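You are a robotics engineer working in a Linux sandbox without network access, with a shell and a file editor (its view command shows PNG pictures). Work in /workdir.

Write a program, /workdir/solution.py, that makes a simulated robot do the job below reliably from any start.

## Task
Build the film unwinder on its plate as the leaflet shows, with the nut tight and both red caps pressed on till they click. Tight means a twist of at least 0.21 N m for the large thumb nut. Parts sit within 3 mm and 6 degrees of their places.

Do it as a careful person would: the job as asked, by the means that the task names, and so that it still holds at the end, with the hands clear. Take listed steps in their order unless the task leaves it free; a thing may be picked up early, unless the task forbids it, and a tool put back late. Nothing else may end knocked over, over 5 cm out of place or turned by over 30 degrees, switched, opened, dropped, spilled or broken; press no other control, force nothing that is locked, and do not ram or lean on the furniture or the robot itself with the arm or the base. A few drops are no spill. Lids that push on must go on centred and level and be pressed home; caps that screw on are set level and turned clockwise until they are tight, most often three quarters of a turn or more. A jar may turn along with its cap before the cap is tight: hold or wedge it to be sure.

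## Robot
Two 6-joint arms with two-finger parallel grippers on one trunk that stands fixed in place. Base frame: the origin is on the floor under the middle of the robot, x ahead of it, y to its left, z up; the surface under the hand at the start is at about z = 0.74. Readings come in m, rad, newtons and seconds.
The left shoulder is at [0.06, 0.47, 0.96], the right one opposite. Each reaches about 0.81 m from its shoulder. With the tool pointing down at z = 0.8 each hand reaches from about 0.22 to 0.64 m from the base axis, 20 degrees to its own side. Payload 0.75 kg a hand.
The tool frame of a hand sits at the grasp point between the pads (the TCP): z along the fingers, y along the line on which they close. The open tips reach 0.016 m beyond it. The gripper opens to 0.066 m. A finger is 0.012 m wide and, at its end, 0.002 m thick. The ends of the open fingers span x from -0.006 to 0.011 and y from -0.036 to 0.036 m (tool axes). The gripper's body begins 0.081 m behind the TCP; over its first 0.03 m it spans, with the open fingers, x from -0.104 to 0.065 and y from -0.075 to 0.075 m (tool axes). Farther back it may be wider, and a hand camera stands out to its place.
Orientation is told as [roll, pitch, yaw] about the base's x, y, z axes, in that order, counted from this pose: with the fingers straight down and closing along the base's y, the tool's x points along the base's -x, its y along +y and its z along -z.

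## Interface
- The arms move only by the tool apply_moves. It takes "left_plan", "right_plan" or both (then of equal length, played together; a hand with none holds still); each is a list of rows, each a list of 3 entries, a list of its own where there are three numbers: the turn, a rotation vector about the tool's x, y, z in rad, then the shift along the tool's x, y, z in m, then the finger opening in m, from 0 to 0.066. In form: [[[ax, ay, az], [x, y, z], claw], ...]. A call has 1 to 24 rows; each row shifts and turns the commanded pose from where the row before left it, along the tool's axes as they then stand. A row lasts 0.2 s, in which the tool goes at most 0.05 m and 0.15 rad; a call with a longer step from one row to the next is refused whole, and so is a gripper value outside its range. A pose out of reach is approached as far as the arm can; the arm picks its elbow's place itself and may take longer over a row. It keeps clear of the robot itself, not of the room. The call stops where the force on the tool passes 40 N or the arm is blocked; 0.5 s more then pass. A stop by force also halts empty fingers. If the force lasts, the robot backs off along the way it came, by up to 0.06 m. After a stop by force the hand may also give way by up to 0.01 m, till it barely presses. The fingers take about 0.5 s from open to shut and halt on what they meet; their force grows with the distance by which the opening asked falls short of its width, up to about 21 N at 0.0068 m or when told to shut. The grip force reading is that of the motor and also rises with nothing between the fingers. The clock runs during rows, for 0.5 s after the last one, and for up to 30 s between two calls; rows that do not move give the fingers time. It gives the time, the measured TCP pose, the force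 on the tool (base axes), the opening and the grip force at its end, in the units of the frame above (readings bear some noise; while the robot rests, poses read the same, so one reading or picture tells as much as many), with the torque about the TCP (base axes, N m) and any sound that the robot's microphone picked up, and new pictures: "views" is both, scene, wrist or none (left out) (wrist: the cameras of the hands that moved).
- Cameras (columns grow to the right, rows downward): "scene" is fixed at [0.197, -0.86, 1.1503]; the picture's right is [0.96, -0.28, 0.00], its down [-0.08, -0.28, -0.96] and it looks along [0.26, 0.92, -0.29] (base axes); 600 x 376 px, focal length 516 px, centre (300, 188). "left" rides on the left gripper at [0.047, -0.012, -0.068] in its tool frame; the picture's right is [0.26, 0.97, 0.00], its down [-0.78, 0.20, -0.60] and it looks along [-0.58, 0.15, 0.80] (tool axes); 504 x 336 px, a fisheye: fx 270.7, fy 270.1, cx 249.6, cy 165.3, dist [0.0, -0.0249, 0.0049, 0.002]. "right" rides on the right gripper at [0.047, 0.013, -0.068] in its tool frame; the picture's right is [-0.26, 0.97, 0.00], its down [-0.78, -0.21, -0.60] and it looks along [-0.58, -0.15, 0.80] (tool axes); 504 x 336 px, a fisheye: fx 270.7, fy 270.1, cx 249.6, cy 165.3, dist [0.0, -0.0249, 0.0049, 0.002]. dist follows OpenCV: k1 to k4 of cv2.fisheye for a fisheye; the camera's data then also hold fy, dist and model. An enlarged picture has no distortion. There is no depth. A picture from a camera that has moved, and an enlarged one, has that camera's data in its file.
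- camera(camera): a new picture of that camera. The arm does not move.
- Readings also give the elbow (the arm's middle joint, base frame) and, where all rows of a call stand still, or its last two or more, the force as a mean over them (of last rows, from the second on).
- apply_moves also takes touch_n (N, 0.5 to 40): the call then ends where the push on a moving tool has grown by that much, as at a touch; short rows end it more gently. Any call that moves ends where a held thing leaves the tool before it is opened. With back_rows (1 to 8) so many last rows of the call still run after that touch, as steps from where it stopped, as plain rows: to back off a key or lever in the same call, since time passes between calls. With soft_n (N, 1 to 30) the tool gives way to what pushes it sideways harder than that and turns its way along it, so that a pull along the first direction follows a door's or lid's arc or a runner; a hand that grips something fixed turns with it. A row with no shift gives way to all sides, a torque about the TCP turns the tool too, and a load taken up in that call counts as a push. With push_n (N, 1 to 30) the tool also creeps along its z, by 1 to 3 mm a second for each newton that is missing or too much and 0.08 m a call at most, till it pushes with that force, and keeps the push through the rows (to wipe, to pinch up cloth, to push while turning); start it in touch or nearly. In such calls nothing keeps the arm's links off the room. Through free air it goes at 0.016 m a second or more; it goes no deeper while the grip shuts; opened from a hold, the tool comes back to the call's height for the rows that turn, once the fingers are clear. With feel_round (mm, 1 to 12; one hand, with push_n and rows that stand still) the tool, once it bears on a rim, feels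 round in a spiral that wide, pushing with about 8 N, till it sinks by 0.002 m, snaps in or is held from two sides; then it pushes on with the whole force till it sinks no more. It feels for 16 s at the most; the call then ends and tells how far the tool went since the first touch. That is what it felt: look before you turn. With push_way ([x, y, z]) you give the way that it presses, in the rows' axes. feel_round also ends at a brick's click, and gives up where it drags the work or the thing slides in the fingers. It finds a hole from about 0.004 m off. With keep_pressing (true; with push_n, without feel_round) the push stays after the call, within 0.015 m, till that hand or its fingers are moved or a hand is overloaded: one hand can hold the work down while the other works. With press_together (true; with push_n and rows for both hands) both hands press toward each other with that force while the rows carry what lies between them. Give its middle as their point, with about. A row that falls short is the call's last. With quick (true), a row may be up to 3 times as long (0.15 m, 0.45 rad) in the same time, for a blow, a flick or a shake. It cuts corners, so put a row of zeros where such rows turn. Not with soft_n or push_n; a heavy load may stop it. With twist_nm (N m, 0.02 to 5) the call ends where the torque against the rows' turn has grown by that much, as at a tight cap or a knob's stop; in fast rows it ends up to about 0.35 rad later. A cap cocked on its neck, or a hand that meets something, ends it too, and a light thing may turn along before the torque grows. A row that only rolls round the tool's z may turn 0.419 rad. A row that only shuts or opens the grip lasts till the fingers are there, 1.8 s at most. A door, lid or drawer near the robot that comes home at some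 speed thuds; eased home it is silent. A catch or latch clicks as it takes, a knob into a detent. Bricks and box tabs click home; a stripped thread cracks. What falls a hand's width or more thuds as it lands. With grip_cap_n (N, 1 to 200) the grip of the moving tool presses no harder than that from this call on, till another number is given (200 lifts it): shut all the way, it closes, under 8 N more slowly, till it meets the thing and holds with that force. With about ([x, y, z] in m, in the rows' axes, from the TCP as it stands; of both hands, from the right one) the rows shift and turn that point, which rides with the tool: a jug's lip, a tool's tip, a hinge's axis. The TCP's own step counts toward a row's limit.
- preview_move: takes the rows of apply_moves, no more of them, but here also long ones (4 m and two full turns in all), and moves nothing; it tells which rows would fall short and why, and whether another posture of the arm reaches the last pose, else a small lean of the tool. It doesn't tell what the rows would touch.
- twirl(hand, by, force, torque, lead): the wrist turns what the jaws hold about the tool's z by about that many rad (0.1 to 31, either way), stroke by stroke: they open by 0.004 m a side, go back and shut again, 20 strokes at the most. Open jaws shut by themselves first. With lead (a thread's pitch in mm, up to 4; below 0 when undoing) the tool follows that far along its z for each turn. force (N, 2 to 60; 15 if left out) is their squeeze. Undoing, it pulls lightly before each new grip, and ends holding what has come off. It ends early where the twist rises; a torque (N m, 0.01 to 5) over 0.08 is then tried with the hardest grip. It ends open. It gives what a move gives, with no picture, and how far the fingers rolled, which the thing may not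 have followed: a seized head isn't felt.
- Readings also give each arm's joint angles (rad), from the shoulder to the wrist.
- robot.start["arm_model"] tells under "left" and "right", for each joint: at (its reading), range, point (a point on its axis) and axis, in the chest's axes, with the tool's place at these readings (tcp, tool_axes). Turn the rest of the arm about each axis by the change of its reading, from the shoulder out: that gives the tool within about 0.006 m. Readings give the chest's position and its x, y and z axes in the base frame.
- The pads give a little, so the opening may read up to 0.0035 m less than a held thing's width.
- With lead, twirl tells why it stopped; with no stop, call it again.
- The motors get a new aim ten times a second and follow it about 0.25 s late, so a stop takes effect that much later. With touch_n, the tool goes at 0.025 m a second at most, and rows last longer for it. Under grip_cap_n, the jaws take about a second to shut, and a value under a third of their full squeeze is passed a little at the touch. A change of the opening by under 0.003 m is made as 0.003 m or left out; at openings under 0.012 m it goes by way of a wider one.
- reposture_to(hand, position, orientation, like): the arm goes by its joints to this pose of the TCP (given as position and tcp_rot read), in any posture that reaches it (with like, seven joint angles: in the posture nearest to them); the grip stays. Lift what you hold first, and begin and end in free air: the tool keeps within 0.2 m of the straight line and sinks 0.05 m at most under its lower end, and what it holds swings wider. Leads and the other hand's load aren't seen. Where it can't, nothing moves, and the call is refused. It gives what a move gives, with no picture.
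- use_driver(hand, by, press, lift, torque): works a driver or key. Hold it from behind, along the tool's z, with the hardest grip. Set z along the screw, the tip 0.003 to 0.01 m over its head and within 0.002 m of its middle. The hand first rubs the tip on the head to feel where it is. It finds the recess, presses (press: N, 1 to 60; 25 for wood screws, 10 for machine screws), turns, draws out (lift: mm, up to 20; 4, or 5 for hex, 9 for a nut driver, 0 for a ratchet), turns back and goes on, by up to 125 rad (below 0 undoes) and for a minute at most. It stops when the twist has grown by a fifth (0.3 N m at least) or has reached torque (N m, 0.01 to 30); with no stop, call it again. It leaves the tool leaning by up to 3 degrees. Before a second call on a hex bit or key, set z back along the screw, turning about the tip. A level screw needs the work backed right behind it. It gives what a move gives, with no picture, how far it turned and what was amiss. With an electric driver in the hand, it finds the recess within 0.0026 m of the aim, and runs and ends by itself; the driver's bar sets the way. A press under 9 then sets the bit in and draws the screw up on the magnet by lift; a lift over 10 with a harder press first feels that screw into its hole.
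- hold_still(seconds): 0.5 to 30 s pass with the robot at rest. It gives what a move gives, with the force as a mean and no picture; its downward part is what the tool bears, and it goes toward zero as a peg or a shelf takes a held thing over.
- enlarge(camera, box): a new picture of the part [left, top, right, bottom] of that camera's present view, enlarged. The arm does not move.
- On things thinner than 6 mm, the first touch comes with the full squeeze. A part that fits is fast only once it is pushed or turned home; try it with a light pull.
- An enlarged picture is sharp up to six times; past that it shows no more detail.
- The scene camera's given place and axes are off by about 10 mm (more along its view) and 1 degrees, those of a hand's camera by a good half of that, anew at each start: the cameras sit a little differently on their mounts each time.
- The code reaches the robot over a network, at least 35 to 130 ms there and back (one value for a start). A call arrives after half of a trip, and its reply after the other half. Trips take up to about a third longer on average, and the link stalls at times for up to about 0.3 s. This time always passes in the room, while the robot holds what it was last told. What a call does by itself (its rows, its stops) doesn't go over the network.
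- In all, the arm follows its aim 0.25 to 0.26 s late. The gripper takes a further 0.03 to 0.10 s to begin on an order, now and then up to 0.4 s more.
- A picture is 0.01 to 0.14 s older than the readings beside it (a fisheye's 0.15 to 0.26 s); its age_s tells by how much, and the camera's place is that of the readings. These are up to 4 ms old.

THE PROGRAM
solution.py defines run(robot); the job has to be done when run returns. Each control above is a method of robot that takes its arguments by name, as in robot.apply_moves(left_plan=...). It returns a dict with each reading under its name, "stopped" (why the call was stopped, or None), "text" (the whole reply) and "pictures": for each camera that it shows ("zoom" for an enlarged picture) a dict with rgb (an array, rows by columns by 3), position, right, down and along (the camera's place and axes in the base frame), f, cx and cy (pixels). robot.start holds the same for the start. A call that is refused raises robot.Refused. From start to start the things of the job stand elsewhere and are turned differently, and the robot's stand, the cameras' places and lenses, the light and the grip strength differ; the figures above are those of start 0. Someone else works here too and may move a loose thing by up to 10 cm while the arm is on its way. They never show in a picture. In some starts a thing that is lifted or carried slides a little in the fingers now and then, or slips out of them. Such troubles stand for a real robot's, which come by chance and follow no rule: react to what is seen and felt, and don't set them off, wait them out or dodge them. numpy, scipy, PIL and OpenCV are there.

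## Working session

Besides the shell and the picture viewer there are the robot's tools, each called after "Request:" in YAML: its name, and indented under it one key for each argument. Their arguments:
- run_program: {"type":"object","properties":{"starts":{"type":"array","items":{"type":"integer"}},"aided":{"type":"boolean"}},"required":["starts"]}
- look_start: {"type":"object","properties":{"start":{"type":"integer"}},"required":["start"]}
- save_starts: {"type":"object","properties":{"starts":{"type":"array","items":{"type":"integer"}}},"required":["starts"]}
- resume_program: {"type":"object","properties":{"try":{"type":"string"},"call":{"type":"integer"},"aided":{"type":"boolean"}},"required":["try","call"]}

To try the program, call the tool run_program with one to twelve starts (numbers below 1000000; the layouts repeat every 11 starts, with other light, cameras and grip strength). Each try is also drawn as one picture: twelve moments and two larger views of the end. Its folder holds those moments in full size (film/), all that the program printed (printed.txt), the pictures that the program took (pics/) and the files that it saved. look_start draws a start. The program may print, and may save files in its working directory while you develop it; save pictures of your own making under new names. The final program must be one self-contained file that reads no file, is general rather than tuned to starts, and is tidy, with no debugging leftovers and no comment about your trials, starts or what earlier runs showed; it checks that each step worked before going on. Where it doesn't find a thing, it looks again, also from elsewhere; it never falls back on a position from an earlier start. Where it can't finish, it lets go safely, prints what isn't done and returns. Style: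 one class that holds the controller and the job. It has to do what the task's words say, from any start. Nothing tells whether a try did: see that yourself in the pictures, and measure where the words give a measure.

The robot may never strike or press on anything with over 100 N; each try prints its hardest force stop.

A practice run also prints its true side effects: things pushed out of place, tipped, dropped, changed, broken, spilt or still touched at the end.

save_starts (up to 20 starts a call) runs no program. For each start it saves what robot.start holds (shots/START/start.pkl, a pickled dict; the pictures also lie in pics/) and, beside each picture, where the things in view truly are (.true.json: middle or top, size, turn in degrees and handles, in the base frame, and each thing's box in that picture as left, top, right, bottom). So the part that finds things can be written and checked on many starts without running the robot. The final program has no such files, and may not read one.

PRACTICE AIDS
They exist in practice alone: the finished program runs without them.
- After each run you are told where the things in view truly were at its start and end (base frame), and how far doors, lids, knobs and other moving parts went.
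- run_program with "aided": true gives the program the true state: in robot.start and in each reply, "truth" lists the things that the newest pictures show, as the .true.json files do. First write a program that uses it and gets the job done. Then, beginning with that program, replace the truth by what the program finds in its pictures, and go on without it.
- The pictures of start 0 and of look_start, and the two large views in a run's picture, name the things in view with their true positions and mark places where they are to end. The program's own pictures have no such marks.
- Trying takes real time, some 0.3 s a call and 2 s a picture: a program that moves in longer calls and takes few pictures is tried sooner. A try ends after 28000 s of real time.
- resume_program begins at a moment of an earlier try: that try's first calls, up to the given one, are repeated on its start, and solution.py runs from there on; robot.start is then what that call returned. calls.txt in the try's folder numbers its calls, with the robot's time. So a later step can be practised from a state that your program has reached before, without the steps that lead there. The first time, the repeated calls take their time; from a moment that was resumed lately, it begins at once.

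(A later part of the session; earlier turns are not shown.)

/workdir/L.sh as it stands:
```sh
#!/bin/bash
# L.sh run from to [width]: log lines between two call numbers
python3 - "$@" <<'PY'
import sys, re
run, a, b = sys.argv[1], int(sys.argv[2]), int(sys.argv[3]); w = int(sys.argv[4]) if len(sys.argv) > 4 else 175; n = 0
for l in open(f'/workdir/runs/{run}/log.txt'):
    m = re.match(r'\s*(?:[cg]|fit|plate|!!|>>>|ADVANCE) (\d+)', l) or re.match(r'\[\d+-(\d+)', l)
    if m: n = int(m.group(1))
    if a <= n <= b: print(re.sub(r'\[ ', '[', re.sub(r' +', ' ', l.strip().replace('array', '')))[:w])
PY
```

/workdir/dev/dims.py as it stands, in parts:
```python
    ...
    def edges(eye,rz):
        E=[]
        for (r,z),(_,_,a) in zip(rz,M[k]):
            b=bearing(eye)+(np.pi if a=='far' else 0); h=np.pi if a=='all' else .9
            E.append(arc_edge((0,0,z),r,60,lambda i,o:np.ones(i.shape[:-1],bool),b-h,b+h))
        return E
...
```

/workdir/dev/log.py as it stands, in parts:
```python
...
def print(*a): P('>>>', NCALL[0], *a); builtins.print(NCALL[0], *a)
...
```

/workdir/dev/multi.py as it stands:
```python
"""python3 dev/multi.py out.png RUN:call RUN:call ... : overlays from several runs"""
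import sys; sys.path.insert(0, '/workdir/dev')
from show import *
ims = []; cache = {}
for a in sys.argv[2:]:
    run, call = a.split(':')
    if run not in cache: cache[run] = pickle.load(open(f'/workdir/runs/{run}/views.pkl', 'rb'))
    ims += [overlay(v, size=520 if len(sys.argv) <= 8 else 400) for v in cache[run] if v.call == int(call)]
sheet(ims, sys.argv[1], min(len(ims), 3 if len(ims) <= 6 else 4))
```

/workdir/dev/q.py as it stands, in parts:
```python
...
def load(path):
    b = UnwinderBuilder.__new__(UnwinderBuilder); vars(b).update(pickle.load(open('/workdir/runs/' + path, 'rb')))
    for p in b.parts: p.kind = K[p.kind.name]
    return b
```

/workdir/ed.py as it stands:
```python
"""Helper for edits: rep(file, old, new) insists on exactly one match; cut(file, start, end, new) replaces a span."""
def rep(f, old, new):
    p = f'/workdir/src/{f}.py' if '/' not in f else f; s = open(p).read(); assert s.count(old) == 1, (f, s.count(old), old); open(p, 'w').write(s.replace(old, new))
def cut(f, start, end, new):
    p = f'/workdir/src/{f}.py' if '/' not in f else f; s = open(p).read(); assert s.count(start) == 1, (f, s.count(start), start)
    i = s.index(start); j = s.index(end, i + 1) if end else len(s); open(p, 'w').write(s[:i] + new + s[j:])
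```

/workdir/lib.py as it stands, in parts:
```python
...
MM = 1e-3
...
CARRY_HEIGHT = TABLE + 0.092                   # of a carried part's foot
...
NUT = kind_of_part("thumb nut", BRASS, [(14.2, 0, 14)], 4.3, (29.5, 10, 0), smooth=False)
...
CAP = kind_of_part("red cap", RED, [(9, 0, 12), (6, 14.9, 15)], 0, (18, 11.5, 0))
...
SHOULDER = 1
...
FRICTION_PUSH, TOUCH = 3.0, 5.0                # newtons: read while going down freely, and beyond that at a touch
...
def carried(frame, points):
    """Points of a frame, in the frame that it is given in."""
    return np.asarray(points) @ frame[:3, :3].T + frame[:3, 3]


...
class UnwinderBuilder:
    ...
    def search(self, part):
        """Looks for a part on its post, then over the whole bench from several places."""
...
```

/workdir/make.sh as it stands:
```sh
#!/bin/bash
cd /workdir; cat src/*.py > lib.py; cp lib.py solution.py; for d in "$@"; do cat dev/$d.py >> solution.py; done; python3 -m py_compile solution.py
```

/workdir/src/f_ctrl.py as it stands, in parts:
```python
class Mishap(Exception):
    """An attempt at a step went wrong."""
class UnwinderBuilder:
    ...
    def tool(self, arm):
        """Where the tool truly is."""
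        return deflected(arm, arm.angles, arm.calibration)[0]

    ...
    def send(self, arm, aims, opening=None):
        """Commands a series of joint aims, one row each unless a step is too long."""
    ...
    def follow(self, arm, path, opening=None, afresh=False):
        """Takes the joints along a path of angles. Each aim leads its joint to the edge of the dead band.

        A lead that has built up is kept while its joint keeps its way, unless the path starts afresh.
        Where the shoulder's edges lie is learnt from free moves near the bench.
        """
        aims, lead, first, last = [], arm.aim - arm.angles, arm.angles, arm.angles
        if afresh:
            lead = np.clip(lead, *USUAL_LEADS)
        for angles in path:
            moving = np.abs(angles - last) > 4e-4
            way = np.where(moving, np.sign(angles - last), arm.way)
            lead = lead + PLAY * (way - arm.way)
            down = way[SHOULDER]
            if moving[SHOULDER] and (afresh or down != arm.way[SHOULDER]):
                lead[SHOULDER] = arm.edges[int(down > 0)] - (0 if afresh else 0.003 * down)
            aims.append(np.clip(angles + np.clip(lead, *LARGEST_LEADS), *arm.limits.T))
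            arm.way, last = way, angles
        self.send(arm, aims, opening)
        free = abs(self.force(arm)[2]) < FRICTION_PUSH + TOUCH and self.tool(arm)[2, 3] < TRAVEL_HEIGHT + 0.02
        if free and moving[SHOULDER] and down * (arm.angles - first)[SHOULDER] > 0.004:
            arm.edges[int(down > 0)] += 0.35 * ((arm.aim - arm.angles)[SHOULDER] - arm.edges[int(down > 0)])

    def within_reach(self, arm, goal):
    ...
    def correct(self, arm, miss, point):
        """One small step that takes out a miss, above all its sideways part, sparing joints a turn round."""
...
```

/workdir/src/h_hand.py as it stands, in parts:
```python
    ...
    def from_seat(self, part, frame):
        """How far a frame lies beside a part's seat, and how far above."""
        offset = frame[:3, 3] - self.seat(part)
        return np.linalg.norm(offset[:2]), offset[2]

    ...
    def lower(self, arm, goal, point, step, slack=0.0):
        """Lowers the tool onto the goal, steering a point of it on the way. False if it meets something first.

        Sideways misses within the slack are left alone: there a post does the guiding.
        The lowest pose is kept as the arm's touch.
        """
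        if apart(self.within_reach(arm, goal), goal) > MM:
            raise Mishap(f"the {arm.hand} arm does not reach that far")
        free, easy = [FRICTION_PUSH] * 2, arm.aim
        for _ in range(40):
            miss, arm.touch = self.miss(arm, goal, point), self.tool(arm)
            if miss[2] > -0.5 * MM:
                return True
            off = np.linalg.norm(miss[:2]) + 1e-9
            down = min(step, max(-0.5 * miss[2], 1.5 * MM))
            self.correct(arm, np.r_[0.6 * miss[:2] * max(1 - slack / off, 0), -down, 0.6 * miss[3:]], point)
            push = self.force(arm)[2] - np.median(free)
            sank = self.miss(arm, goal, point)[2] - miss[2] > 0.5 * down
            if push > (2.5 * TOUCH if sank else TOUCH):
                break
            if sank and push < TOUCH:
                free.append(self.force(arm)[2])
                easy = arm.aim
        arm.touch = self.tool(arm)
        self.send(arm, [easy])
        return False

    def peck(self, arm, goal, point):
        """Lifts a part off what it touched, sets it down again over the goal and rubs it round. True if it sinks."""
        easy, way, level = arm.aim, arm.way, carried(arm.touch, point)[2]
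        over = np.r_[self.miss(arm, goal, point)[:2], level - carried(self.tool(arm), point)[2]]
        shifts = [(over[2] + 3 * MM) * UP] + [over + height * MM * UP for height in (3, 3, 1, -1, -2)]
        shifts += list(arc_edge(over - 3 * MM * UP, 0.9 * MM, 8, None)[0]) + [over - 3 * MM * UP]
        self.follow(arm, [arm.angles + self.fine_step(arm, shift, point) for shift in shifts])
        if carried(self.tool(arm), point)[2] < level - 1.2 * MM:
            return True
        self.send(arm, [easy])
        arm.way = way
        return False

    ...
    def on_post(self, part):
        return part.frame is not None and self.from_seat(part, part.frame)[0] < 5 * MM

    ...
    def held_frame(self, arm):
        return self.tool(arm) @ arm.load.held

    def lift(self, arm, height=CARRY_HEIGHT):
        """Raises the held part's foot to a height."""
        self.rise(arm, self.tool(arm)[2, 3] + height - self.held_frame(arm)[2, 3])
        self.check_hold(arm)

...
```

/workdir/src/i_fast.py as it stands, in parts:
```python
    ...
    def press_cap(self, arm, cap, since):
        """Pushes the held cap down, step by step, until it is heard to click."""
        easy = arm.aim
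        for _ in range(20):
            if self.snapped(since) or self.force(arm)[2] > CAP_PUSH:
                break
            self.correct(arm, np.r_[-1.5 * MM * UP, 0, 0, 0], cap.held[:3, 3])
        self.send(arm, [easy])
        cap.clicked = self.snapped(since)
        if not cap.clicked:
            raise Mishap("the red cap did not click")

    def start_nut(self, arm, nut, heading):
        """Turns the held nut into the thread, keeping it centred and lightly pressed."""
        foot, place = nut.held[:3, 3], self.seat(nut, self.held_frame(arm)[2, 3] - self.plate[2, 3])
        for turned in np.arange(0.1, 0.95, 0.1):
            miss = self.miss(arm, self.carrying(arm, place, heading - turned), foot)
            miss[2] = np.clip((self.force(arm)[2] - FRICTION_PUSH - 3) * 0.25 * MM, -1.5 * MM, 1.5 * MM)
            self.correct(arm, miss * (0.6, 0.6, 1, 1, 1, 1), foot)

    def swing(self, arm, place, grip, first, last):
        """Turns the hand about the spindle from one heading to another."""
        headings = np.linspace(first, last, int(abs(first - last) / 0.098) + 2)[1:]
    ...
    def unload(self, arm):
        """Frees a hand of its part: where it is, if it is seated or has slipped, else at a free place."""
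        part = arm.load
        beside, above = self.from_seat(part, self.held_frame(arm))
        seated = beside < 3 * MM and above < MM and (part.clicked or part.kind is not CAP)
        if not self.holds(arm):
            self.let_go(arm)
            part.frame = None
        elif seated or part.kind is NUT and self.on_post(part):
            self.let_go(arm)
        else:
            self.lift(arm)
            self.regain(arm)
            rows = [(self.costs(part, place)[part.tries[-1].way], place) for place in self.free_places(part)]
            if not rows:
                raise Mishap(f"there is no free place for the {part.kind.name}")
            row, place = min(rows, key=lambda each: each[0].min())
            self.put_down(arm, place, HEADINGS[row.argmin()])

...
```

View /workdir/v/a.png

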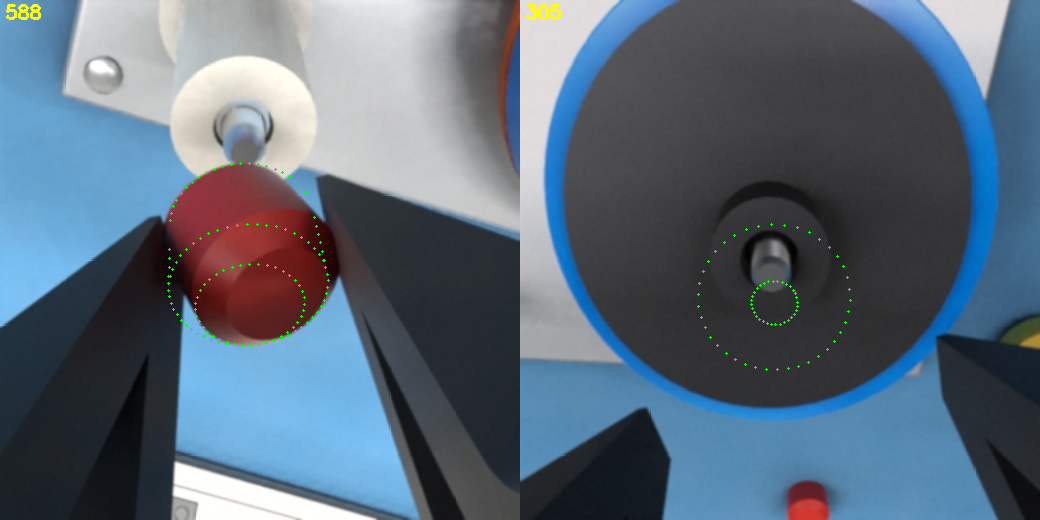

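```bash
cd /workdir && ./L.sh 029_start1111 266 304 190 | grep -v "^plate"; grep "take_stock" runs/029_start1111/log.txt | sed 's/.*thumb nut/nut/' | cut -c1-40; python3 dev/multi.py v/a.png 029_start1111:282 029_start1111:311 029_start1111:331
```

```text
fit 266 thumb nut share 1.00 n 72 moved [-3.4 0.7 -0.3 -2. 2.3 0. ] tilt [2.3 2. ]
[264-266 t=264] measure
g 267 r to [371.2 -98.5 800. ] miss [-0.9 -1.9 -6.2 -6.4 1.5 3.1] lead [4.1 10.7 18. 4.1 -20.1 0.9] q3 1.55 F [0.3 0.8 3.4] edges [-40.5 4.8]
c 268 ask [-0.8 -1.6 -9.7] got [-0.4 -1.7 -10.5] at [-112. 10.9 32.2] F [1.3 1.9 3.4] lead [2.3 7.7 20.5 7.5 -21.2 -8. ] w 45.1
[267-268 t=266] settle True [-0.5 -0.2 -3.7 3.9 3.4 -1.4]
fit 270 thumb nut share 1.00 n 72 moved [-0.1 0.2 -0.3 -3.9 3.2 -0. ] tilt [3.2 3.9]
[268-270 t=267] measure
c 271 ask [-0.5 0.4 -7.6] got [-0.4 1.1 -6.4] at [-112.6 11.5 24.9] F [1.7 0.9 2.8] lead [3.5 11.1 14.8 7.2 -13.5 -5.5] w 45.1
c 272 ask [-0.1 -0.5 -2.5] got [-1.2 -0.8 -3. ] at [-113.7 10.6 21.9] F [0.5 2.3 4.3] lead [2.7 12. 11.1 2. -12. -6.8] w 45.1
[270-272 t=269] settle True [1. 0.2 -1.6 -1.4 -0.2 1.8]
c 273 ask [0.6 0.1 -6. ] got [-0.2 -1.3 -8.1] at [-113.9 9.3 13.8] F [-5.1 -7. 2.9] lead [2.1 5.9 7. 5.6 -20.9 -5.2] w 45.1
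c 274 ask [0.7 0.9 -6. ] got [1.2 2.6 -5.1] at [-112.7 12. 8.7] F [0.3 1.1 3.8] lead [-3.4 8. 13.9 8.3 -13. -8.7] w 45.1
c 275 ask [-0. -0.7 -6. ] got [0.1 -0.4 -5.2] at [-112.6 11.5 3.5] F [0.8 2.4 3.3] lead [-1.7 11.1 10.5 2.7 -8.4 -2.5] w 45.1
c 276 ask [-0.1 -0.4 -3.6] got [0. -1.8 -5.4] at [-112.5 9.7 -1.9] F [-6.1 -6.4 2.6] lead [-1. 7.7 2.1 3. -8.8 -3.7] w 45.1
c 277 ask [-0.1 0.7 -1.5] got [0.1 0.7 -1.1] at [-112.4 10.4 -3. ] F [-4.5 -6.6 4.1] lead [3.6 7.6 4. 3.5 -11.8 -1.6] w 45.1
c 278 ask [-0.2 0.3 -1.5] got [-0.2 0.7 -1.1] at [-112.6 11.1 -4.1] F [-4.2 -5. 2.8] lead [3. 7.9 5.1 3.6 -12.6 -2.8] w 45.1
[272-278 t=274] lower True [-0.1 -0.3 0.4 1. -0.1 1.5]
[278-278 t=274] settle True [-0.1 -0.3 0.4 1. -0.1 1.5]
[278-279 t=276] grip width 28.8 force 32.7
g 280 r to [371.3 -97.7 852. ] miss [-0.3 -0.7 -1.7 -5.6 3.6 1.9] lead [1.7 -36.3 5.5 5.7 -3.2 -7.8] q3 1.52 F [-0.1 -0.5 -5.4] edges [-39. 8.6]
g 281 r to [485.3 -72.8 852. ] miss [1.1 -0.9 2.7 0.6 -8.1 -7.1] lead [-3.3 0.1 13.1 4.1 -8.8 -5.5] q3 0.82 F [-12.3 -11.6 -1.2] edges [-39. 5.6]
[281-281 t=279] settle True [1.2 -0.9 -3.7 0.6 -8.1 -7.1]
fit 285 thumb nut share 0.97 n 70 moved [0.2 0.3 -0. -8.5 1.1 -0. ] tilt [9.1 8.1]
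[283-285 t=281] gauge True
[285-287 t=283] settle True [-0.8 0. -3.3 16.7 -8.7 -7.8]
c 288 ask [-0.4 0. -2.5] got [-1.6 -1. -8.5] at [-0.8 33.9 72.8] F [12.8 12.6 -0.9] lead [-2.5 -44.2 32.6 3.4 -22.3 0.3] w 28.8
c 289 ask [0.4 0.5 -2.5] got [-0.6 0.1 -3.9] at [-1.4 34. 68.8] F [13.4 12.9 -2.2] lead [-2.3 -52.2 43.4 1.4 -35.4 -1.9] w 28.8
c 290 ask [0.7 0.5 -2.5] got [0.9 0.7 -3.3] at [-0.5 34.7 65.5] F [14. 13.2 -2.8] lead [-2.4 -50.4 36.9 1.8 -27. -8.4] w 28.8
c 291 ask [0.2 0.1 -2.5] got [0.7 -0.1 -2. ] at [0.2 34.6 63.5] F [6.9 6.5 13.1] lead [-1.7 11.9 20. 2.3 -10.5 -7.7] w 28.8
[287-292 t=287] lower False [0.3 0.8 -4.4 -3.3 3.9 2.5]
[287-292 t=287] work_down True ('thumb nut', ([-0.3, 34.2, 63.9]))
[280-292 t=287] thread_on
c 293 ask [0.2 0.5 -1.5] got [1. 0.2 2.7] at [0.7 34.4 66.6] F [-2.5 -2.4 -4.3] lead [2.8 -33.4 4.4 1.2 -0.5 0.1] w 28.8
c 294 ask [-0.4 0.3 -1.5] got [-0. 0.2 1.2] at [0.7 34.7 67.8] F [1.7 0.5 -2.7] lead [5. -29.8 6.5 -3.2 -4.8 7.4] w 28.8
c 295 ask [-0.4 0.2 -1.5] got [-0.1 0.9 1. ] at [0.6 35.5 68.8] F [5. 4.8 -0.6] lead [2.7 -27.9 19.3 2. -14.1 1.3] w 28.8
c 296 ask [-0.4 -0.3 -1.5] got [-0.3 0.3 0.1] at [0.4 35.9 69. ] F [-4. -4.8 -2.2] lead [2. -27.5 23.9 2.1 -18. 1. ] w 28.8
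c 297 ask [-0.2 -0.5 -1.5] got [-0. -0.3 -1.6] at [0.3 35.5 67.4] F [7.8 6.8 -0.1] lead [3.2 -26.2 21. -1.1 -13.9 0.2] w 28.8
c 298 ask [-0.2 -0.3 -1.5] got [-0.1 -0.5 0. ] at [0.3 35.1 67.4] F [-5.3 -5.9 -3.8] lead [3.9 -23.4 20.6 -2.1 -15.3 3.2] w 28.8
c 299 ask [-0.2 -0. -1.5] got [-0.2 0.5 0.2] at [0.1 35.6 67.6] F [1.3 0. -0.7] lead [3.2 -20.3 12.3 -2.1 -10.5 3.1] w 28.8
c 300 ask [-0. -0.3 -1.5] got [2.5 0.5 4.7] at [2.6 36.1 72.3] F [-8.4 -9.1 -1.7] lead [3.2 -15.5 23.6 3.1 -17. -1.2] w 28.8
c 301 ask [-1.6 -0.7 -1.5] got [-0.8 0.3 2.6] at [1.7 36.4 75. ] F [-7.7 -7.2 -0.2] lead [3.4 -8.4 23.4 1.8 -16. 3.8] w 28.8
[292-301 t=295] start_nut
[301-302 t=296] let_go
g 303 r to [487.3 -72.6 872.9] miss [-0.3 -0.5 1.4 -1.8 -0.6 2.7] lead [3.3 -46.3 15.5 -0.3 -9.5 -6.7] q3 0.81 F [-0.8 -0.8 -5.1] edges [-44.2 5.6]
nut', [374, -100, 740]), ('white roller'
nut', [538, 22, 740]), ('white roller', 
```

```bash
cd /workdir && python3 - <<'E'
import glob,re
for f in sorted(glob.glob('runs/02[569]_*/log.txt')):
    L=open(f).read().split('\n')
    for i,l in enumerate(L):
        if re.search(r'\] start_nut',l):
            cs=[x for x in L[i-12:i] if x.strip().startswith('c ')][-9:]
            at=[[float(v) for v in re.search(r'at \[(.*?)\]',c).group(1).split()] for c in cs]
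            F=[float(re.search(r'F \[(.*?)\]',c).group(1).split()[2]) for c in cs]
            nxt=next(x for x in L[i:] if '] inspect' in x)
            print(f.split('/')[1][4:].ljust(10), ' '.join('%.0f'%a[2] for a in at), '| F',' '.join('%.0f'%x for x in F).ljust(26), '| end %.1f %.1f %.1f'%(at[-1][0],at[-1][1]-35,at[-1][2]), re.sub(r'.*nut., ','',nxt)[:32])
E
```

```text
start39    63 63 63 63 63 63 63 63 63 | F -2 -2 0 10 3 4 3 5 6       | end 0.3 -0.1 62.9 array([-0.5, 34.7, 63.8]))
start40    64 64 64 64 64 64 64 64 64 | F -5 -3 -4 -5 -4 -5 -7 -6 -5 | end 0.1 0.0 63.5 array([ 0.5, 35.3, 63.4]))
start41    63 63 63 63 64 64 64 64 64 | F -4 -4 -2 -3 0 5 -0 -0 3    | end 0.7 -0.2 63.5 array([ 0.1, 34.8, 63.9]))
start42    63 63 63 63 63 63 63 63 63 | F -0 2 4 7 5 6 6 6 4         | end -0.4 -0.3 62.6 array([-0.2, 35.1, 63.1]))
start43    63 63 63 63 63 63 63 63 63 | F 0 -1 -1 0 -1 -2 -0 2 3     | end 0.9 0.3 62.6 array([-0.3, 35.1, 63.3]))
start44    61 61 61 61 61 61 61 61 61 | F 2 1 3 4 -0 3 3 3 13        | end 0.7 -0.4 60.6 array([ 0.2, 34.6, 63.5]))
start45    63 63 63 63 63 63 63 63 63 | F -1 -1 0 -5 8 4 -1 1 1      | end -0.4 -1.0 62.6 array([-0.5, 35.2, 63.1]))
start46    64 64 64 64 63 63 63 63 63 | F -1 -2 2 4 7 9 -2 3 0       | end 0.6 0.3 63.4 array([ 0.1, 34.9, 63.5]))
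start47    63 63 63 63 63 62 62 62 62 | F 0 -0 -1 6 1 2 2 2 3        | end 0.2 0.3 62.3 array([-0.1, 34.4, 64. ]))
start48    64 64 64 63 63 63 63 63 63 | F -0 -1 -1 6 6 10 2 0 5      | end -0.1 -0.3 63.2 array([-0.4, 34.7, 64.1]))
start49    63 63 63 63 63 63 63 63 63 | F -7 -6 -4 8 2 0 0 2 5       | end 0.9 -0.3 62.8 array([-0.2, 34.7, 64. ]))
start50    63 63 63 63 63 63 63 63 63 | F -1 -2 -1 1 -3 0 2 4 4      | end 0.6 -0.5 62.7 array([-0.5, 34.6, 63.8]))
start51    63 63 63 63 63 63 63 63 63 | F -5 -5 -4 -5 -6 -6 -5 -5 -4 | end -0.2 -0.1 62.7 array([-0.4, 34.9, 63.3]))
start52    63 63 63 63 63 63 63 63 63 | F -3 -0 -0 1 2 1 -0 4 3      | end 0.7 0.3 62.8 array([-0.3, 34.7, 63.6]))
start53    62 62 62 62 62 62 63 63 62 | F 0 2 2 1 1 1 -3 -1 -0       | end 0.9 0.0 62.5 array([ 0.1, 34.9, 62.5]))
start54    63 63 63 62 62 62 62 62 62 | F -1 -2 -2 0 1 -3 -2 -0 0    | end 0.1 -0.3 62.3 array([-0.1, 34.9, 63.2]))
start55    63 63 63 63 63 63 63 63 63 | F 4 3 -4 1 3 10 4 3 3        | end 0.4 -0.2 62.7 array([-0.2, 34.9, 64.3]))
start56    63 63 63 63 63 63 63 63 63 | F 1 1 -3 2 4 0 3 4 5         | end -0.4 -0.9 62.6 array([-0.4, 35.2, 62.6]))
start57    63 63 63 63 62 63 62 62 62 | F 2 2 4 -3 12 2 8 8 4        | end -0.1 -0.4 62.4 array([-0.5, 34.3, 63.9]))
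start58    63 63 64 63 63 63 63 63 63 | F -4 -3 -3 -4 -3 -2 -3 -1 -0 | end 1.0 0.8 63.2 array([-0.4, 34.6, 64.4]))
start59    64 64 64 64 64 64 64 64 63 | F -3 -1 0 1 -0 0 3 4 5       | end 0.4 -0.5 63.4 array([ 0.2, 35.1, 63.9]))
start60    64 64 64 63 64 63 63 63 63 | F -5 -6 -2 0 0 5 3 4 3       | end -0.2 -0.1 63.3 array([-0.4, 34.8, 63.8]))
start63    63 63 63 63 63 63 63 63 63 | F -3 -3 -2 -2 6 -2 1 1 2     | end 0.5 0.1 63.0 array([-0.5, 34.7, 63.8]))
start101   63 63 63 63 63 63 63 63 63 | F 1 2 2 3 4 -1 -0 2 4        | end -0.0 -0.1 63.1 array([ 0. , 34.8, 63.6]))
start1010  63 63 63 63 62 63 63 63 63 | F 1 1 0 1 3 -2 -0 2 2        | end 0.5 0.3 63.0 array([-0. , 35.5, 62.8]))
start1111  67 68 69 69 67 67 68 72 75 | F -4 -3 -1 -2 -0 -4 -1 -2 -0 | end 1.7 1.4 75.0 None)
start1111  63 63 63 63 63 63 63 63 63 | F -1 0 0 -0 1 0 0 1 0        | end -0.4 -0.2 62.7 array([-0.7, 35.5, 62.9]))
start1212  63 64 63 63 63 63 63 63 63 | F 0 1 4 4 4 -0 3 3 4         | end -0.9 -0.5 62.8 array([-0. , 34.7, 63.9]))
start202   63 63 63 63 63 63 63 63 63 | F 7 -4 -3 4 8 8 1 2 1        | end -0.1 -0.2 62.9 array([ 0.3, 35.1, 63.4]))
start303   63 63 63 63 63 63 63 63 63 | F -4 -3 -1 7 6 3 -1 2 1      | end 0.6 -0.7 62.7 array([-0.4, 34.7, 63.6]))
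start404   64 64 64 63 63 63 63 63 63 | F -1 2 2 2 -0 3 4 5 5        | end 0.1 -0.2 63.1 array([-0.5, 34.8, 63.7]))
start505   63 63 63 63 63 63 63 63 63 | F -1 -1 -1 1 0 1 1 0 1       | end 1.1 0.2 62.6 array([-0.5, 34.5, 63.5]))
start606   63 63 63 63 63 63 63 63 63 | F 1 1 1 1 3 0 2 4 2          | end -0.4 -1.2 62.6 array([-0.4, 34.9, 63.4]))
start707   64 64 64 63 63 64 63 63 63 | F -2 -1 -0 4 3 2 2 3 3       | end -0.1 0.1 63.4 array([ 0.1, 34.5, 63.8]))
start808   63 63 63 63 63 63 63 63 63 | F -5 -5 -4 -3 5 1 3 3 4      | end 0.4 0.1 63.0 array([-0.2, 34.6, 63.7]))
start909   63 63 63 63 63 63 63 63 63 | F -2 -3 -3 -2 -3 -2 -2 -2 2  | end -0.2 0.4 62.7 array([ 0.4, 35.2, 63.5]))
```

```bash
cd /workdir && python3 - <<'E'
from ed import *
rep('src/f_ctrl.py', """            if moving[SHOULDER] and (afresh or down != arm.way[SHOULDER]):
                lead[SHOULDER] = arm.edges[int(down > 0)] - (0 if afresh else 0.003 * down)
""", """            edge = arm.edges[int(down > 0)]
            if moving[SHOULDER] and (afresh or down != arm.way[SHOULDER] or down * (edge - lead[SHOULDER]) > 0.022):
                lead[SHOULDER] = edge - (0 if afresh else 0.003 * down)
""")
rep('src/f_ctrl.py', """            arm.edges[int(down > 0)] += 0.35 * ((arm.aim - arm.angles)[SHOULDER] - arm.edges[int(down > 0)])
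""", """            arm.edges[int(down > 0)] += 0.35 * ((arm.aim - arm.angles)[SHOULDER] - edge)

    def ease_off(self, arm, aim, way):
        \"\"\"Goes back to an earlier aim, at which the tool did not press, and to the way that the joints had then.\"\"\"
        self.send(arm, [aim])
        arm.way = way
""")
rep('src/h_hand.py', "free, easy = [FRICTION_PUSH] * 2, arm.aim\n", "free, easy = [FRICTION_PUSH] * 2, (arm.aim, arm.way)\n")
rep('src/h_hand.py', """                easy = arm.aim
        arm.touch = self.tool(arm)
        self.send(arm, [easy])
""", """                easy = (arm.aim, arm.way)
        arm.touch = self.tool(arm)
        self.ease_off(arm, *easy)
""")
rep('src/h_hand.py', "easy, way, level = arm.aim, arm.way, carried(arm.touch, point)[2]", "easy, level = (arm.aim, arm.way), carried(arm.touch, point)[2]")
rep('src/h_hand.py', """        self.send(arm, [easy])
        arm.way = way
""", """        self.ease_off(arm, *easy)
""")
rep('src/i_fast.py', "        easy = arm.aim\n", "        easy = (arm.aim, arm.way)\n")
rep('src/i_fast.py', "self.send(arm, [easy])", "self.ease_off(arm, *easy)")
rep('src/i_fast.py', """            self.correct(arm, miss * (0.6, 0.6, 1, 1, 1, 1), foot)
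""", """            self.correct(arm, miss * (0.6, 0.6, 1, 1, 1, 1), foot)
        if not self.is_seated(arm):
            raise Mishap("the thumb nut did not take the thread")
""")
rep('src/i_fast.py', """        beside, above = self.from_seat(part, self.held_frame(arm))
        seated = beside < 3 * MM and above < MM and (part.clicked or part.kind is not CAP)
""", "")
rep('src/i_fast.py', "elif seated or part.kind is NUT and self.on_post(part):", "elif self.is_seated(arm) or part.kind is NUT and self.on_post(part):")
rep('src/h_hand.py', """    def lift(self, arm, height=CARRY_HEIGHT):""", """    def is_seated(self, arm):
        \"\"\"Whether the held part is so far down its post that it may be let go.\"\"\"
        beside, above = self.from_seat(arm.load, self.held_frame(arm))
        return beside < 3 * MM and above < MM and (arm.load.clicked or arm.load.kind is not CAP)

    def lift(self, arm, height=CARRY_HEIGHT):""")
E
grep -n "easy" src/*.py; ./make.sh log; grep ADVANCE runs/029_start1111/log.txt | sed -n 8,11p; python3 - <<'E'
import glob,re
# level of the held part's foot when it was let go, over its seat
lv={'washer':0,'hub':8,'roll':11,'disc':41,'nut':63.5,'roller':0,'cap':45}
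R={}
for f in sorted(glob.glob('/workdir/runs/02[569]_*/log.txt')):
    for l in open(f):
        m=re.search(r"work_down True \('(.*?)', array\(\[(.*?)\]",l)
        if m: k=m.group(1).split()[-1]; R.setdefault(k,[]).append(round(float(m.group(2).split(',')[2])-lv[k],1))
for k,v in R.items(): print(k,sorted(v)[:3],sorted(v)[-8:])
E
```

```text
src/h_hand.py:56:        free, easy = [FRICTION_PUSH] * 2, (arm.aim, arm.way)
src/h_hand.py:70:                easy = (arm.aim, arm.way)
src/h_hand.py:72:        self.ease_off(arm, *easy)
src/h_hand.py:77:        easy, level = (arm.aim, arm.way), carried(arm.touch, point)[2]
src/h_hand.py:84:        self.ease_off(arm, *easy)
src/i_fast.py:9:        easy = (arm.aim, arm.way)
src/i_fast.py:14:        self.ease_off(arm, *easy)
ADVANCE 262 clamp disc
ADVANCE 262 thumb nut
ADVANCE 306 thumb nut
ADVANCE 323 thumb nut
washer [-1.4, -1.0, -1.0] [0.8, 0.9, 0.9, 1.2, 1.4, 1.6, 1.7, 2.2]
hub [-1.4, -1.0, -1.0] [0.0, 0.0, 0.0, 0.1, 0.1, 0.2, 0.2, 0.4]
roll [-2.4, -2.2, -2.1] [-1.0, -0.9, -0.8, -0.7, -0.7, -0.4, -0.1, 0.1]
disc [-1.8, -1.6, -1.4] [-0.5, -0.5, -0.5, -0.5, -0.5, -0.4, -0.3, -0.1]
nut [-2.3, -1.1, -1.0] [0.0, 0.0, 0.0, 0.0, 0.1, 0.1, 0.2, 0.4]
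roller [-1.3, -1.2, -1.2] [0.2, 0.2, 0.3, 0.3, 0.3, 0.4, 0.4, 0.5]
cap [-1.3, -0.7, -0.7] [1.5, 1.5, 1.6, 1.6, 1.7, 1.7, 1.8, 2.9]
```

```bash
cd /workdir; ls; ls runs; ls dev; ls runs/029* | head -50; cat make.sh
```

```text
L.sh
__pycache__
bak
dev
ed.py
lib.py
make.sh
mont.py
pics
reg
runs
shots
solution.py
src
start0
t1.py
v
024_start28
024_start29
024_start30
024_start31
024_start32
024_start33
024_start34
024_start35
024_start36
024_start37
024_start38
025_start39
025_start40
025_start41
025_start42
025_start43
025_start44
025_start45
025_start46
025_start47
025_start48
025_start49
026_start50
026_start51
026_start52
026_start53
026_start54
026_start55
026_start56
026_start57
026_start58
026_start59
026_start60
026_start63
029_start101
029_start1010
029_start1111
029_start1212
029_start202
029_start303
029_start404
029_start505
029_start606
029_start707
029_start808
029_start909
arm0.py
base.py
cams.pkl
cams2.pkl
cams3.pkl
cast.py
col.py
d1.py
dims.py
drop.py
e1.py
e2.py
e3.py
e4.py
edge0.py
fing.py
fit0.py
fit1.py
fit2.py
fit3.py
h1.py
h2.py
h3.py
h4.py
hmap.py
j1.py
j2.py
j3.py
j4.py
j5.py
kin0.py
kin1.py
log.py
mkreg.py
multi.py
p1.py
p2.py
panel.py
plans.py
plot.py
q.py
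reg.py
regshow.py
show.py
stock.py
stock2.py
t_find.py
t_fit.py
t_lead.py
t_plan.py
undo.py
wb.py
runs/029_start101:
at104.pkl
at113.pkl
at126.pkl
at182.pkl
at241.pkl
at293.pkl
at337.pkl
at48.pkl
at480.pkl
at539.pkl
at602.pkl
at651.pkl
at704.pkl
calls.txt
film
film.png
log.txt
pics
printed.txt
solution.py
views.pkl

runs/029_start1010:
at107.pkl
at158.pkl
at218.pkl
at268.pkl
at313.pkl
at48.pkl
at544.pkl
at603.pkl
at662.pkl
at711.pkl
at760.pkl
calls.txt
film
film.png
log.txt
pics
printed.txt
solution.py
views.pkl

runs/029_start1111:
at105.pkl
at153.pkl
at211.pkl
at262.pkl
at306.pkl
#!/bin/bash
cd /workdir; cat src/*.py > lib.py; cp lib.py solution.py; for d in "$@"; do cat dev/$d.py >> solution.py; done; python3 -m py_compile solution.py
```

```bash
cd /workdir; wc -l src/*; cat src/a_head.py src/b_geom.py
```

```text
  108 src/a_head.py
  104 src/b_geom.py
  246 src/c_edges.py
   98 src/d_maps.py
  137 src/e_plan.py
  315 src/f_ctrl.py
  162 src/g_job.py
  246 src/h_hand.py
  197 src/i_fast.py
 1613 total
"""Builds the film unwinder on its plate, in the order of the leaflet.

Each arm first calibrates its joints and its camera against the plate and its own fingertips. Every part is
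then found, measured between the fingers, threaded onto its post under closed-loop control, and checked.
Poses are 4x4 matrices, lengths metres, angles radians.
"""
from functools import partial
from types import SimpleNamespace

import cv2
import numpy as np

MM = 1e-3
UP = np.array([0.0, 0.0, 1.0])
TABLE = 0.74
CELL = 2 * MM                                  # of maps of the bench
BENCH_AREA = (0.1, 0.8, -0.56, 0.46)           # x from, x to, y from, y to
PLATFORM_EDGE, PLATFORM_TOP = 0.174, 0.84      # of the robot's own stand
BACK_ROW = 0.66                                # from this x on, what stands on the bench hides what is behind it
CARRY_HEIGHT = TABLE + 0.092                   # of a carried part's foot

# The plate, in its own frame: origin in the middle of its top, y towards the spindle.
PLATE_HALF = (59.15 * MM, 91.1 * MM)
PLATE_THICKNESS = 8 * MM
SPINDLE_AT = (0.0, 35 * MM)
POSTS_AT = ((-33 * MM, -62 * MM), (33 * MM, -62 * MM))
MARK_RADIUS = 15 * MM
SPINDLE_TOP, POST_TOP = 65 * MM, 54 * MM
NUT_SEAT, PITCH = 55.5 * MM, 1.25 * MM
TIGHT, FIRM, HARD = 0.21, 0.27, 0.4            # twists, in N m: asked for, aimed at, and not to be passed
CAP_PUSH = 24.0                                # newtons, at most

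# Colours, as boxes of hue (degrees from -60), saturation and value, in pictures balanced on the bench's colour.
BENCH_COLOUR = np.array([0.655, 1.0, 1.26])
BENCH = [(188, 224, 0.32, 0.67, 0.15, 1.0)]
TAN = [(21, 39, 0.3, 0.75, 0.1, 1.0)]
ORANGE = [(8, 25, 0.52, 1.0, 0.15, 1.0)]
BLUE = [(195, 222, 0.68, 1.0, 0.3, 1.0), (180, 230, 0.03, 1.0, 0.96, 1.0)]
CARD = [(26, 55, 0.14, 0.55, 0.15, 1.0)]
BRASS = [(35, 125, 0.25, 1.0, 0.1, 1.0), (35, 75, 0.1, 1.0, 0.93, 1.0)]
BLACK = [(-60, 300, 0.0, 0.3, 0.0, 0.48), (-60, 300, 0.0, 1.0, 0.0, 0.19)]
WHITE = [(-60, 300, 0.0, 0.3, 0.45, 1.0)]
RED = [(-55, 8, 0.3, 1.0, 0.15, 1.0)]


def kind_of_part(name, tints, solid, bore, grip, rims=(), smooth=True):
    """A part, in millimetres and standing on its foot.

    solid: its cylinders (radius, bottom, top);
    grip: the width between the fingers, their depth below the top and their distance from the axis;
    rims: further circles that show (radius, height); smooth: whether its flanks have a clean outline.
    """
    solid, (width, depth, offset) = np.array(solid) * MM, np.array(grip) * MM
    return SimpleNamespace(name=name, tints=tints, solid=solid, bore=bore * MM,
                           rims=np.array(rims) * MM, smooth=smooth, width=width, depth=depth, offset=offset,
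                           radius=solid[:, 0].max(), height=solid[:, 2].max())


WASHER = kind_of_part("brake washer", TAN, [(20, 0, 8)], 6.5, (40, 7, 0))
HUB = kind_of_part("roll hub", ORANGE, [(52, 0, 3), (13, 3, 32)], 6.5, (26, 9.5, 0))
ROLL = kind_of_part("film roll", BLUE, [(52, 0, 30)], 38, (14, 10, 45), rims=[(40.1, 30)])
DISC = kind_of_part("clamp disc", BLACK, [(46, 0, 3), (13, 3, 15)], 6.5, (26, 9.5, 0))
NUT = kind_of_part("thumb nut", BRASS, [(14.2, 0, 14)], 4.3, (29.5, 10, 0), smooth=False)
WHITE_ROLLER = kind_of_part("white roller", WHITE, [(11, 0, 44)], 4.5, (22, 18, 0))
BLACK_ROLLER = kind_of_part("black roller", BLACK, [(11, 0, 44)], 4.5, (22, 18, 0))
CAP = kind_of_part("red cap", RED, [(9, 0, 12), (6, 14.9, 15)], 0, (18, 11.5, 0))

# The arm.
HANDS = ("left", "right")
JOINTS = [0, 1, 3, 4, 5, 6]                    # the joints that move, among the seven that are read
SHOULDER = 1
WRIST_TO_TCP = 0.2
UPPER_ARM, FOREARM = 0.306, 0.3
LONGEST_REACH = 0.596                          # shoulder to wrist
LEANS = np.arange(-0.3, 0.91, 0.075)
HEADINGS = np.arange(-2.4, 2.41, 0.15)
# Friction gives each joint a dead band: the shoulder's by its edges going up and down, the others by half its width.
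SHOULDER_LEADS = (-0.034, 0.007)
PLAY = np.array([2.2, 0, 4.0, 2.0, 2.5, 2.5]) * 1e-3
LEAST_TURN_ROUND = np.array([0.7, 5, 1.5, 0.6, 0.9, 0.9]) * 1e-3
USUAL_LEADS = np.array([(-4, -40, -6, -10, -12, -8), (4, 12, 14, 10, 6, 8)]) * 1e-3
LARGEST_LEADS = np.array([(-30, -70, -60, -80, -80, -200), (30, 80, 60, 80, 80, 200)]) * 1e-3
DOWNWARD = np.diag([-1.0, 1.0, -1.0])
FULL_OPENING = 0.066
SQUEEZE = 9 * MM                               # by how much the opening asked falls short of a part's width
TRAVEL_HEIGHT = 0.87
FRICTION_PUSH, TOUCH = 3.0, 5.0                # newtons: read while going down freely, and beyond that at a touch
RELAY_COST = 4.0
PECKS, MISHAPS = 8, 8                          # how many to bear, at one shoulder and with one part
# How a part may have slid in the fingers: along the tool's x and z in millimetres, and round its y.
SLIDES = [(0, 0, 0), (0, 5, 0), (0, -5, 0), (5, 0, 0), (-5, 0, 0), (0, 0, 0.2), (0, 0, -0.2), (0, 9, 0)]
FISHEYE_FOCAL, FISHEYE_CENTRE = 270.0, np.array([252.0, 168.0])
SURVEY_SHIFTS = ((0, 0), (0.04, 0.07), (-0.03, -0.07))
# Postures over the plate: turn of the heading, lean, height and opening.
PLATE_VIEWS = [(0, 0, 0.95, 0.066), (0.5, 0.3, 0.9, 0.05), (0, 0.5, 0.88, 0.04), (-0.5, 0.15, 0.92, 0.066),
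               (0, 0.2, 0.87, 0.055)]

# A finger, in the tool frame: its tip, and how its sides spread with the distance behind the tip.
TIP_X = (-3.0 * MM, 6.8 * MM)
TIP_Z = 15.9 * MM
TIP_THICKNESS = 2 * MM
SPREAD_BACK, SPREAD_FRONT, SPREAD_OUT, SPREAD_IN = 0.353, 0.207, 0.417, 0.096
# Boxes in the tool frame, each as x from, x to, y to either side, z from, z to: rail, camera and bracket.
HAND_BOXES = np.array([(-40, 25, 75, -111, -81), (40, 65, 33, -105, -68), (-120, -65, 30, -150, -100)]) * MM

# Spread of an arm's unknowns: joint offsets, sag under gravity, place and turn of the camera on its mount.
CALIBRATION_SPREAD = np.r_[[0.04] * 6, 0.03, 0.03, 0.03, 0.05, 0.05, [0.007] * 3, [0.007] * 3]


# ---------------------------------------------------------------------------------------------- geometry

def rotation(vector):
    return cv2.Rodrigues(np.asarray(vector, float))[0]


def rotation_vector(matrix):
    skew = np.array([matrix[2, 1] - matrix[1, 2], matrix[0, 2] - matrix[2, 0], matrix[1, 0] - matrix[0, 1]]) / 2
    sine = np.linalg.norm(skew)
    return skew * np.arctan2(sine, (np.trace(matrix) - 1) / 2) / sine if sine > 1e-12 else skew


def pose(position=(0, 0, 0), axes=np.eye(3)):
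    result = np.eye(4)
    result[:3, :3], result[:3, 3] = axes, position
    return result


def inverse(frame):
    return pose(-frame[:3, :3].T @ frame[:3, 3], frame[:3, :3].T)


def carried(frame, points):
    """Points of a frame, in the frame that it is given in."""
    return np.asarray(points) @ frame[:3, :3].T + frame[:3, 3]


def nudged(frame, step):
    """The frame shifted by step[:3] and turned about its own origin by step[3:]."""
    return pose(frame[:3, 3] + step[:3], rotation(step[3:]) @ frame[:3, :3])


def gap(goal, frame):
    """The step that nudges the frame onto the goal."""
    return np.r_[goal[:3, 3] - frame[:3, 3], rotation_vector(goal[:3, :3] @ frame[:3, :3].T)]


def apart(frame, other):
    """The level distance between two frames."""
    return np.linalg.norm(frame[:2, 3] - other[:2, 3])


def raised(frame, height):
    return pose(frame[:3, 3] + height * UP, frame[:3, :3])


def tool_axes(heading, lean):
    """Fingers that close level and lean from straight down towards the heading."""
    return rotation(heading * UP) @ rotation([0, -lean, 0]) @ DOWNWARD


def holding(point, axes, place):
    """The tool pose with these axes that brings a point of the tool to a place."""
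    return pose(np.asarray(place) - axes @ point, axes)


def bearing(vector):
    return np.arctan2(vector[1], vector[0])


def unit(vectors):
    return vectors / np.maximum(np.linalg.norm(vectors, axis=-1, keepdims=True), 1e-12)


def slope(function, x, step=1e-6):
    """Value and Jacobian of a function."""
    value = function(x)
    return value, np.array([function(x + step * row) - value for row in np.eye(len(x))]).T / step


def forward(arm, angles):
    """Tool pose for joint angles, with the joints' axes and a point on each."""
    chain, axes, points = np.eye(4), np.empty((6, 3)), np.empty((6, 3))
    for i in range(6):
        axes[i], points[i] = chain[:3, :3] @ arm.axes[i], carried(chain, arm.points[i])
        turn = rotation(arm.axes[i] * (angles[i] - arm.rest[i]))
        chain = chain @ pose(arm.points[i] - turn @ arm.points[i], turn)
    return chain @ arm.rest_tool, axes, points


def jacobian(axes, points, place):
    return np.r_[np.cross(axes, place - points).T, axes.T]


def solve_joints(model, goal, angles):
    """Joint angles, near the given ones, at which model(angles) puts the tool at the goal."""
    for _ in range(40):
        tool, axes, points = model(angles)
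        miss = gap(goal, tool)
        if np.abs(miss).max() < 1e-6:
            break
        matrix = jacobian(axes, points, tool[:3, 3])
        step = np.linalg.solve(matrix.T @ matrix + 1e-6 * np.eye(6), matrix.T @ miss)
        angles = angles + step / max(1.0, np.abs(step).max() / 0.3)
    return angles


def deflected(arm, angles, calibration):
    """Like forward(), for the true arm: its joints are offset and sag under the hand's weight."""
    tool, axes, points = forward(arm, angles)
    levers = -np.cross(axes, carried(tool, (0, 0, -0.1)) - points)[:, 2]
    return forward(arm, angles + calibration[:6] + np.r_[0, calibration[6:11]] * levers)
```

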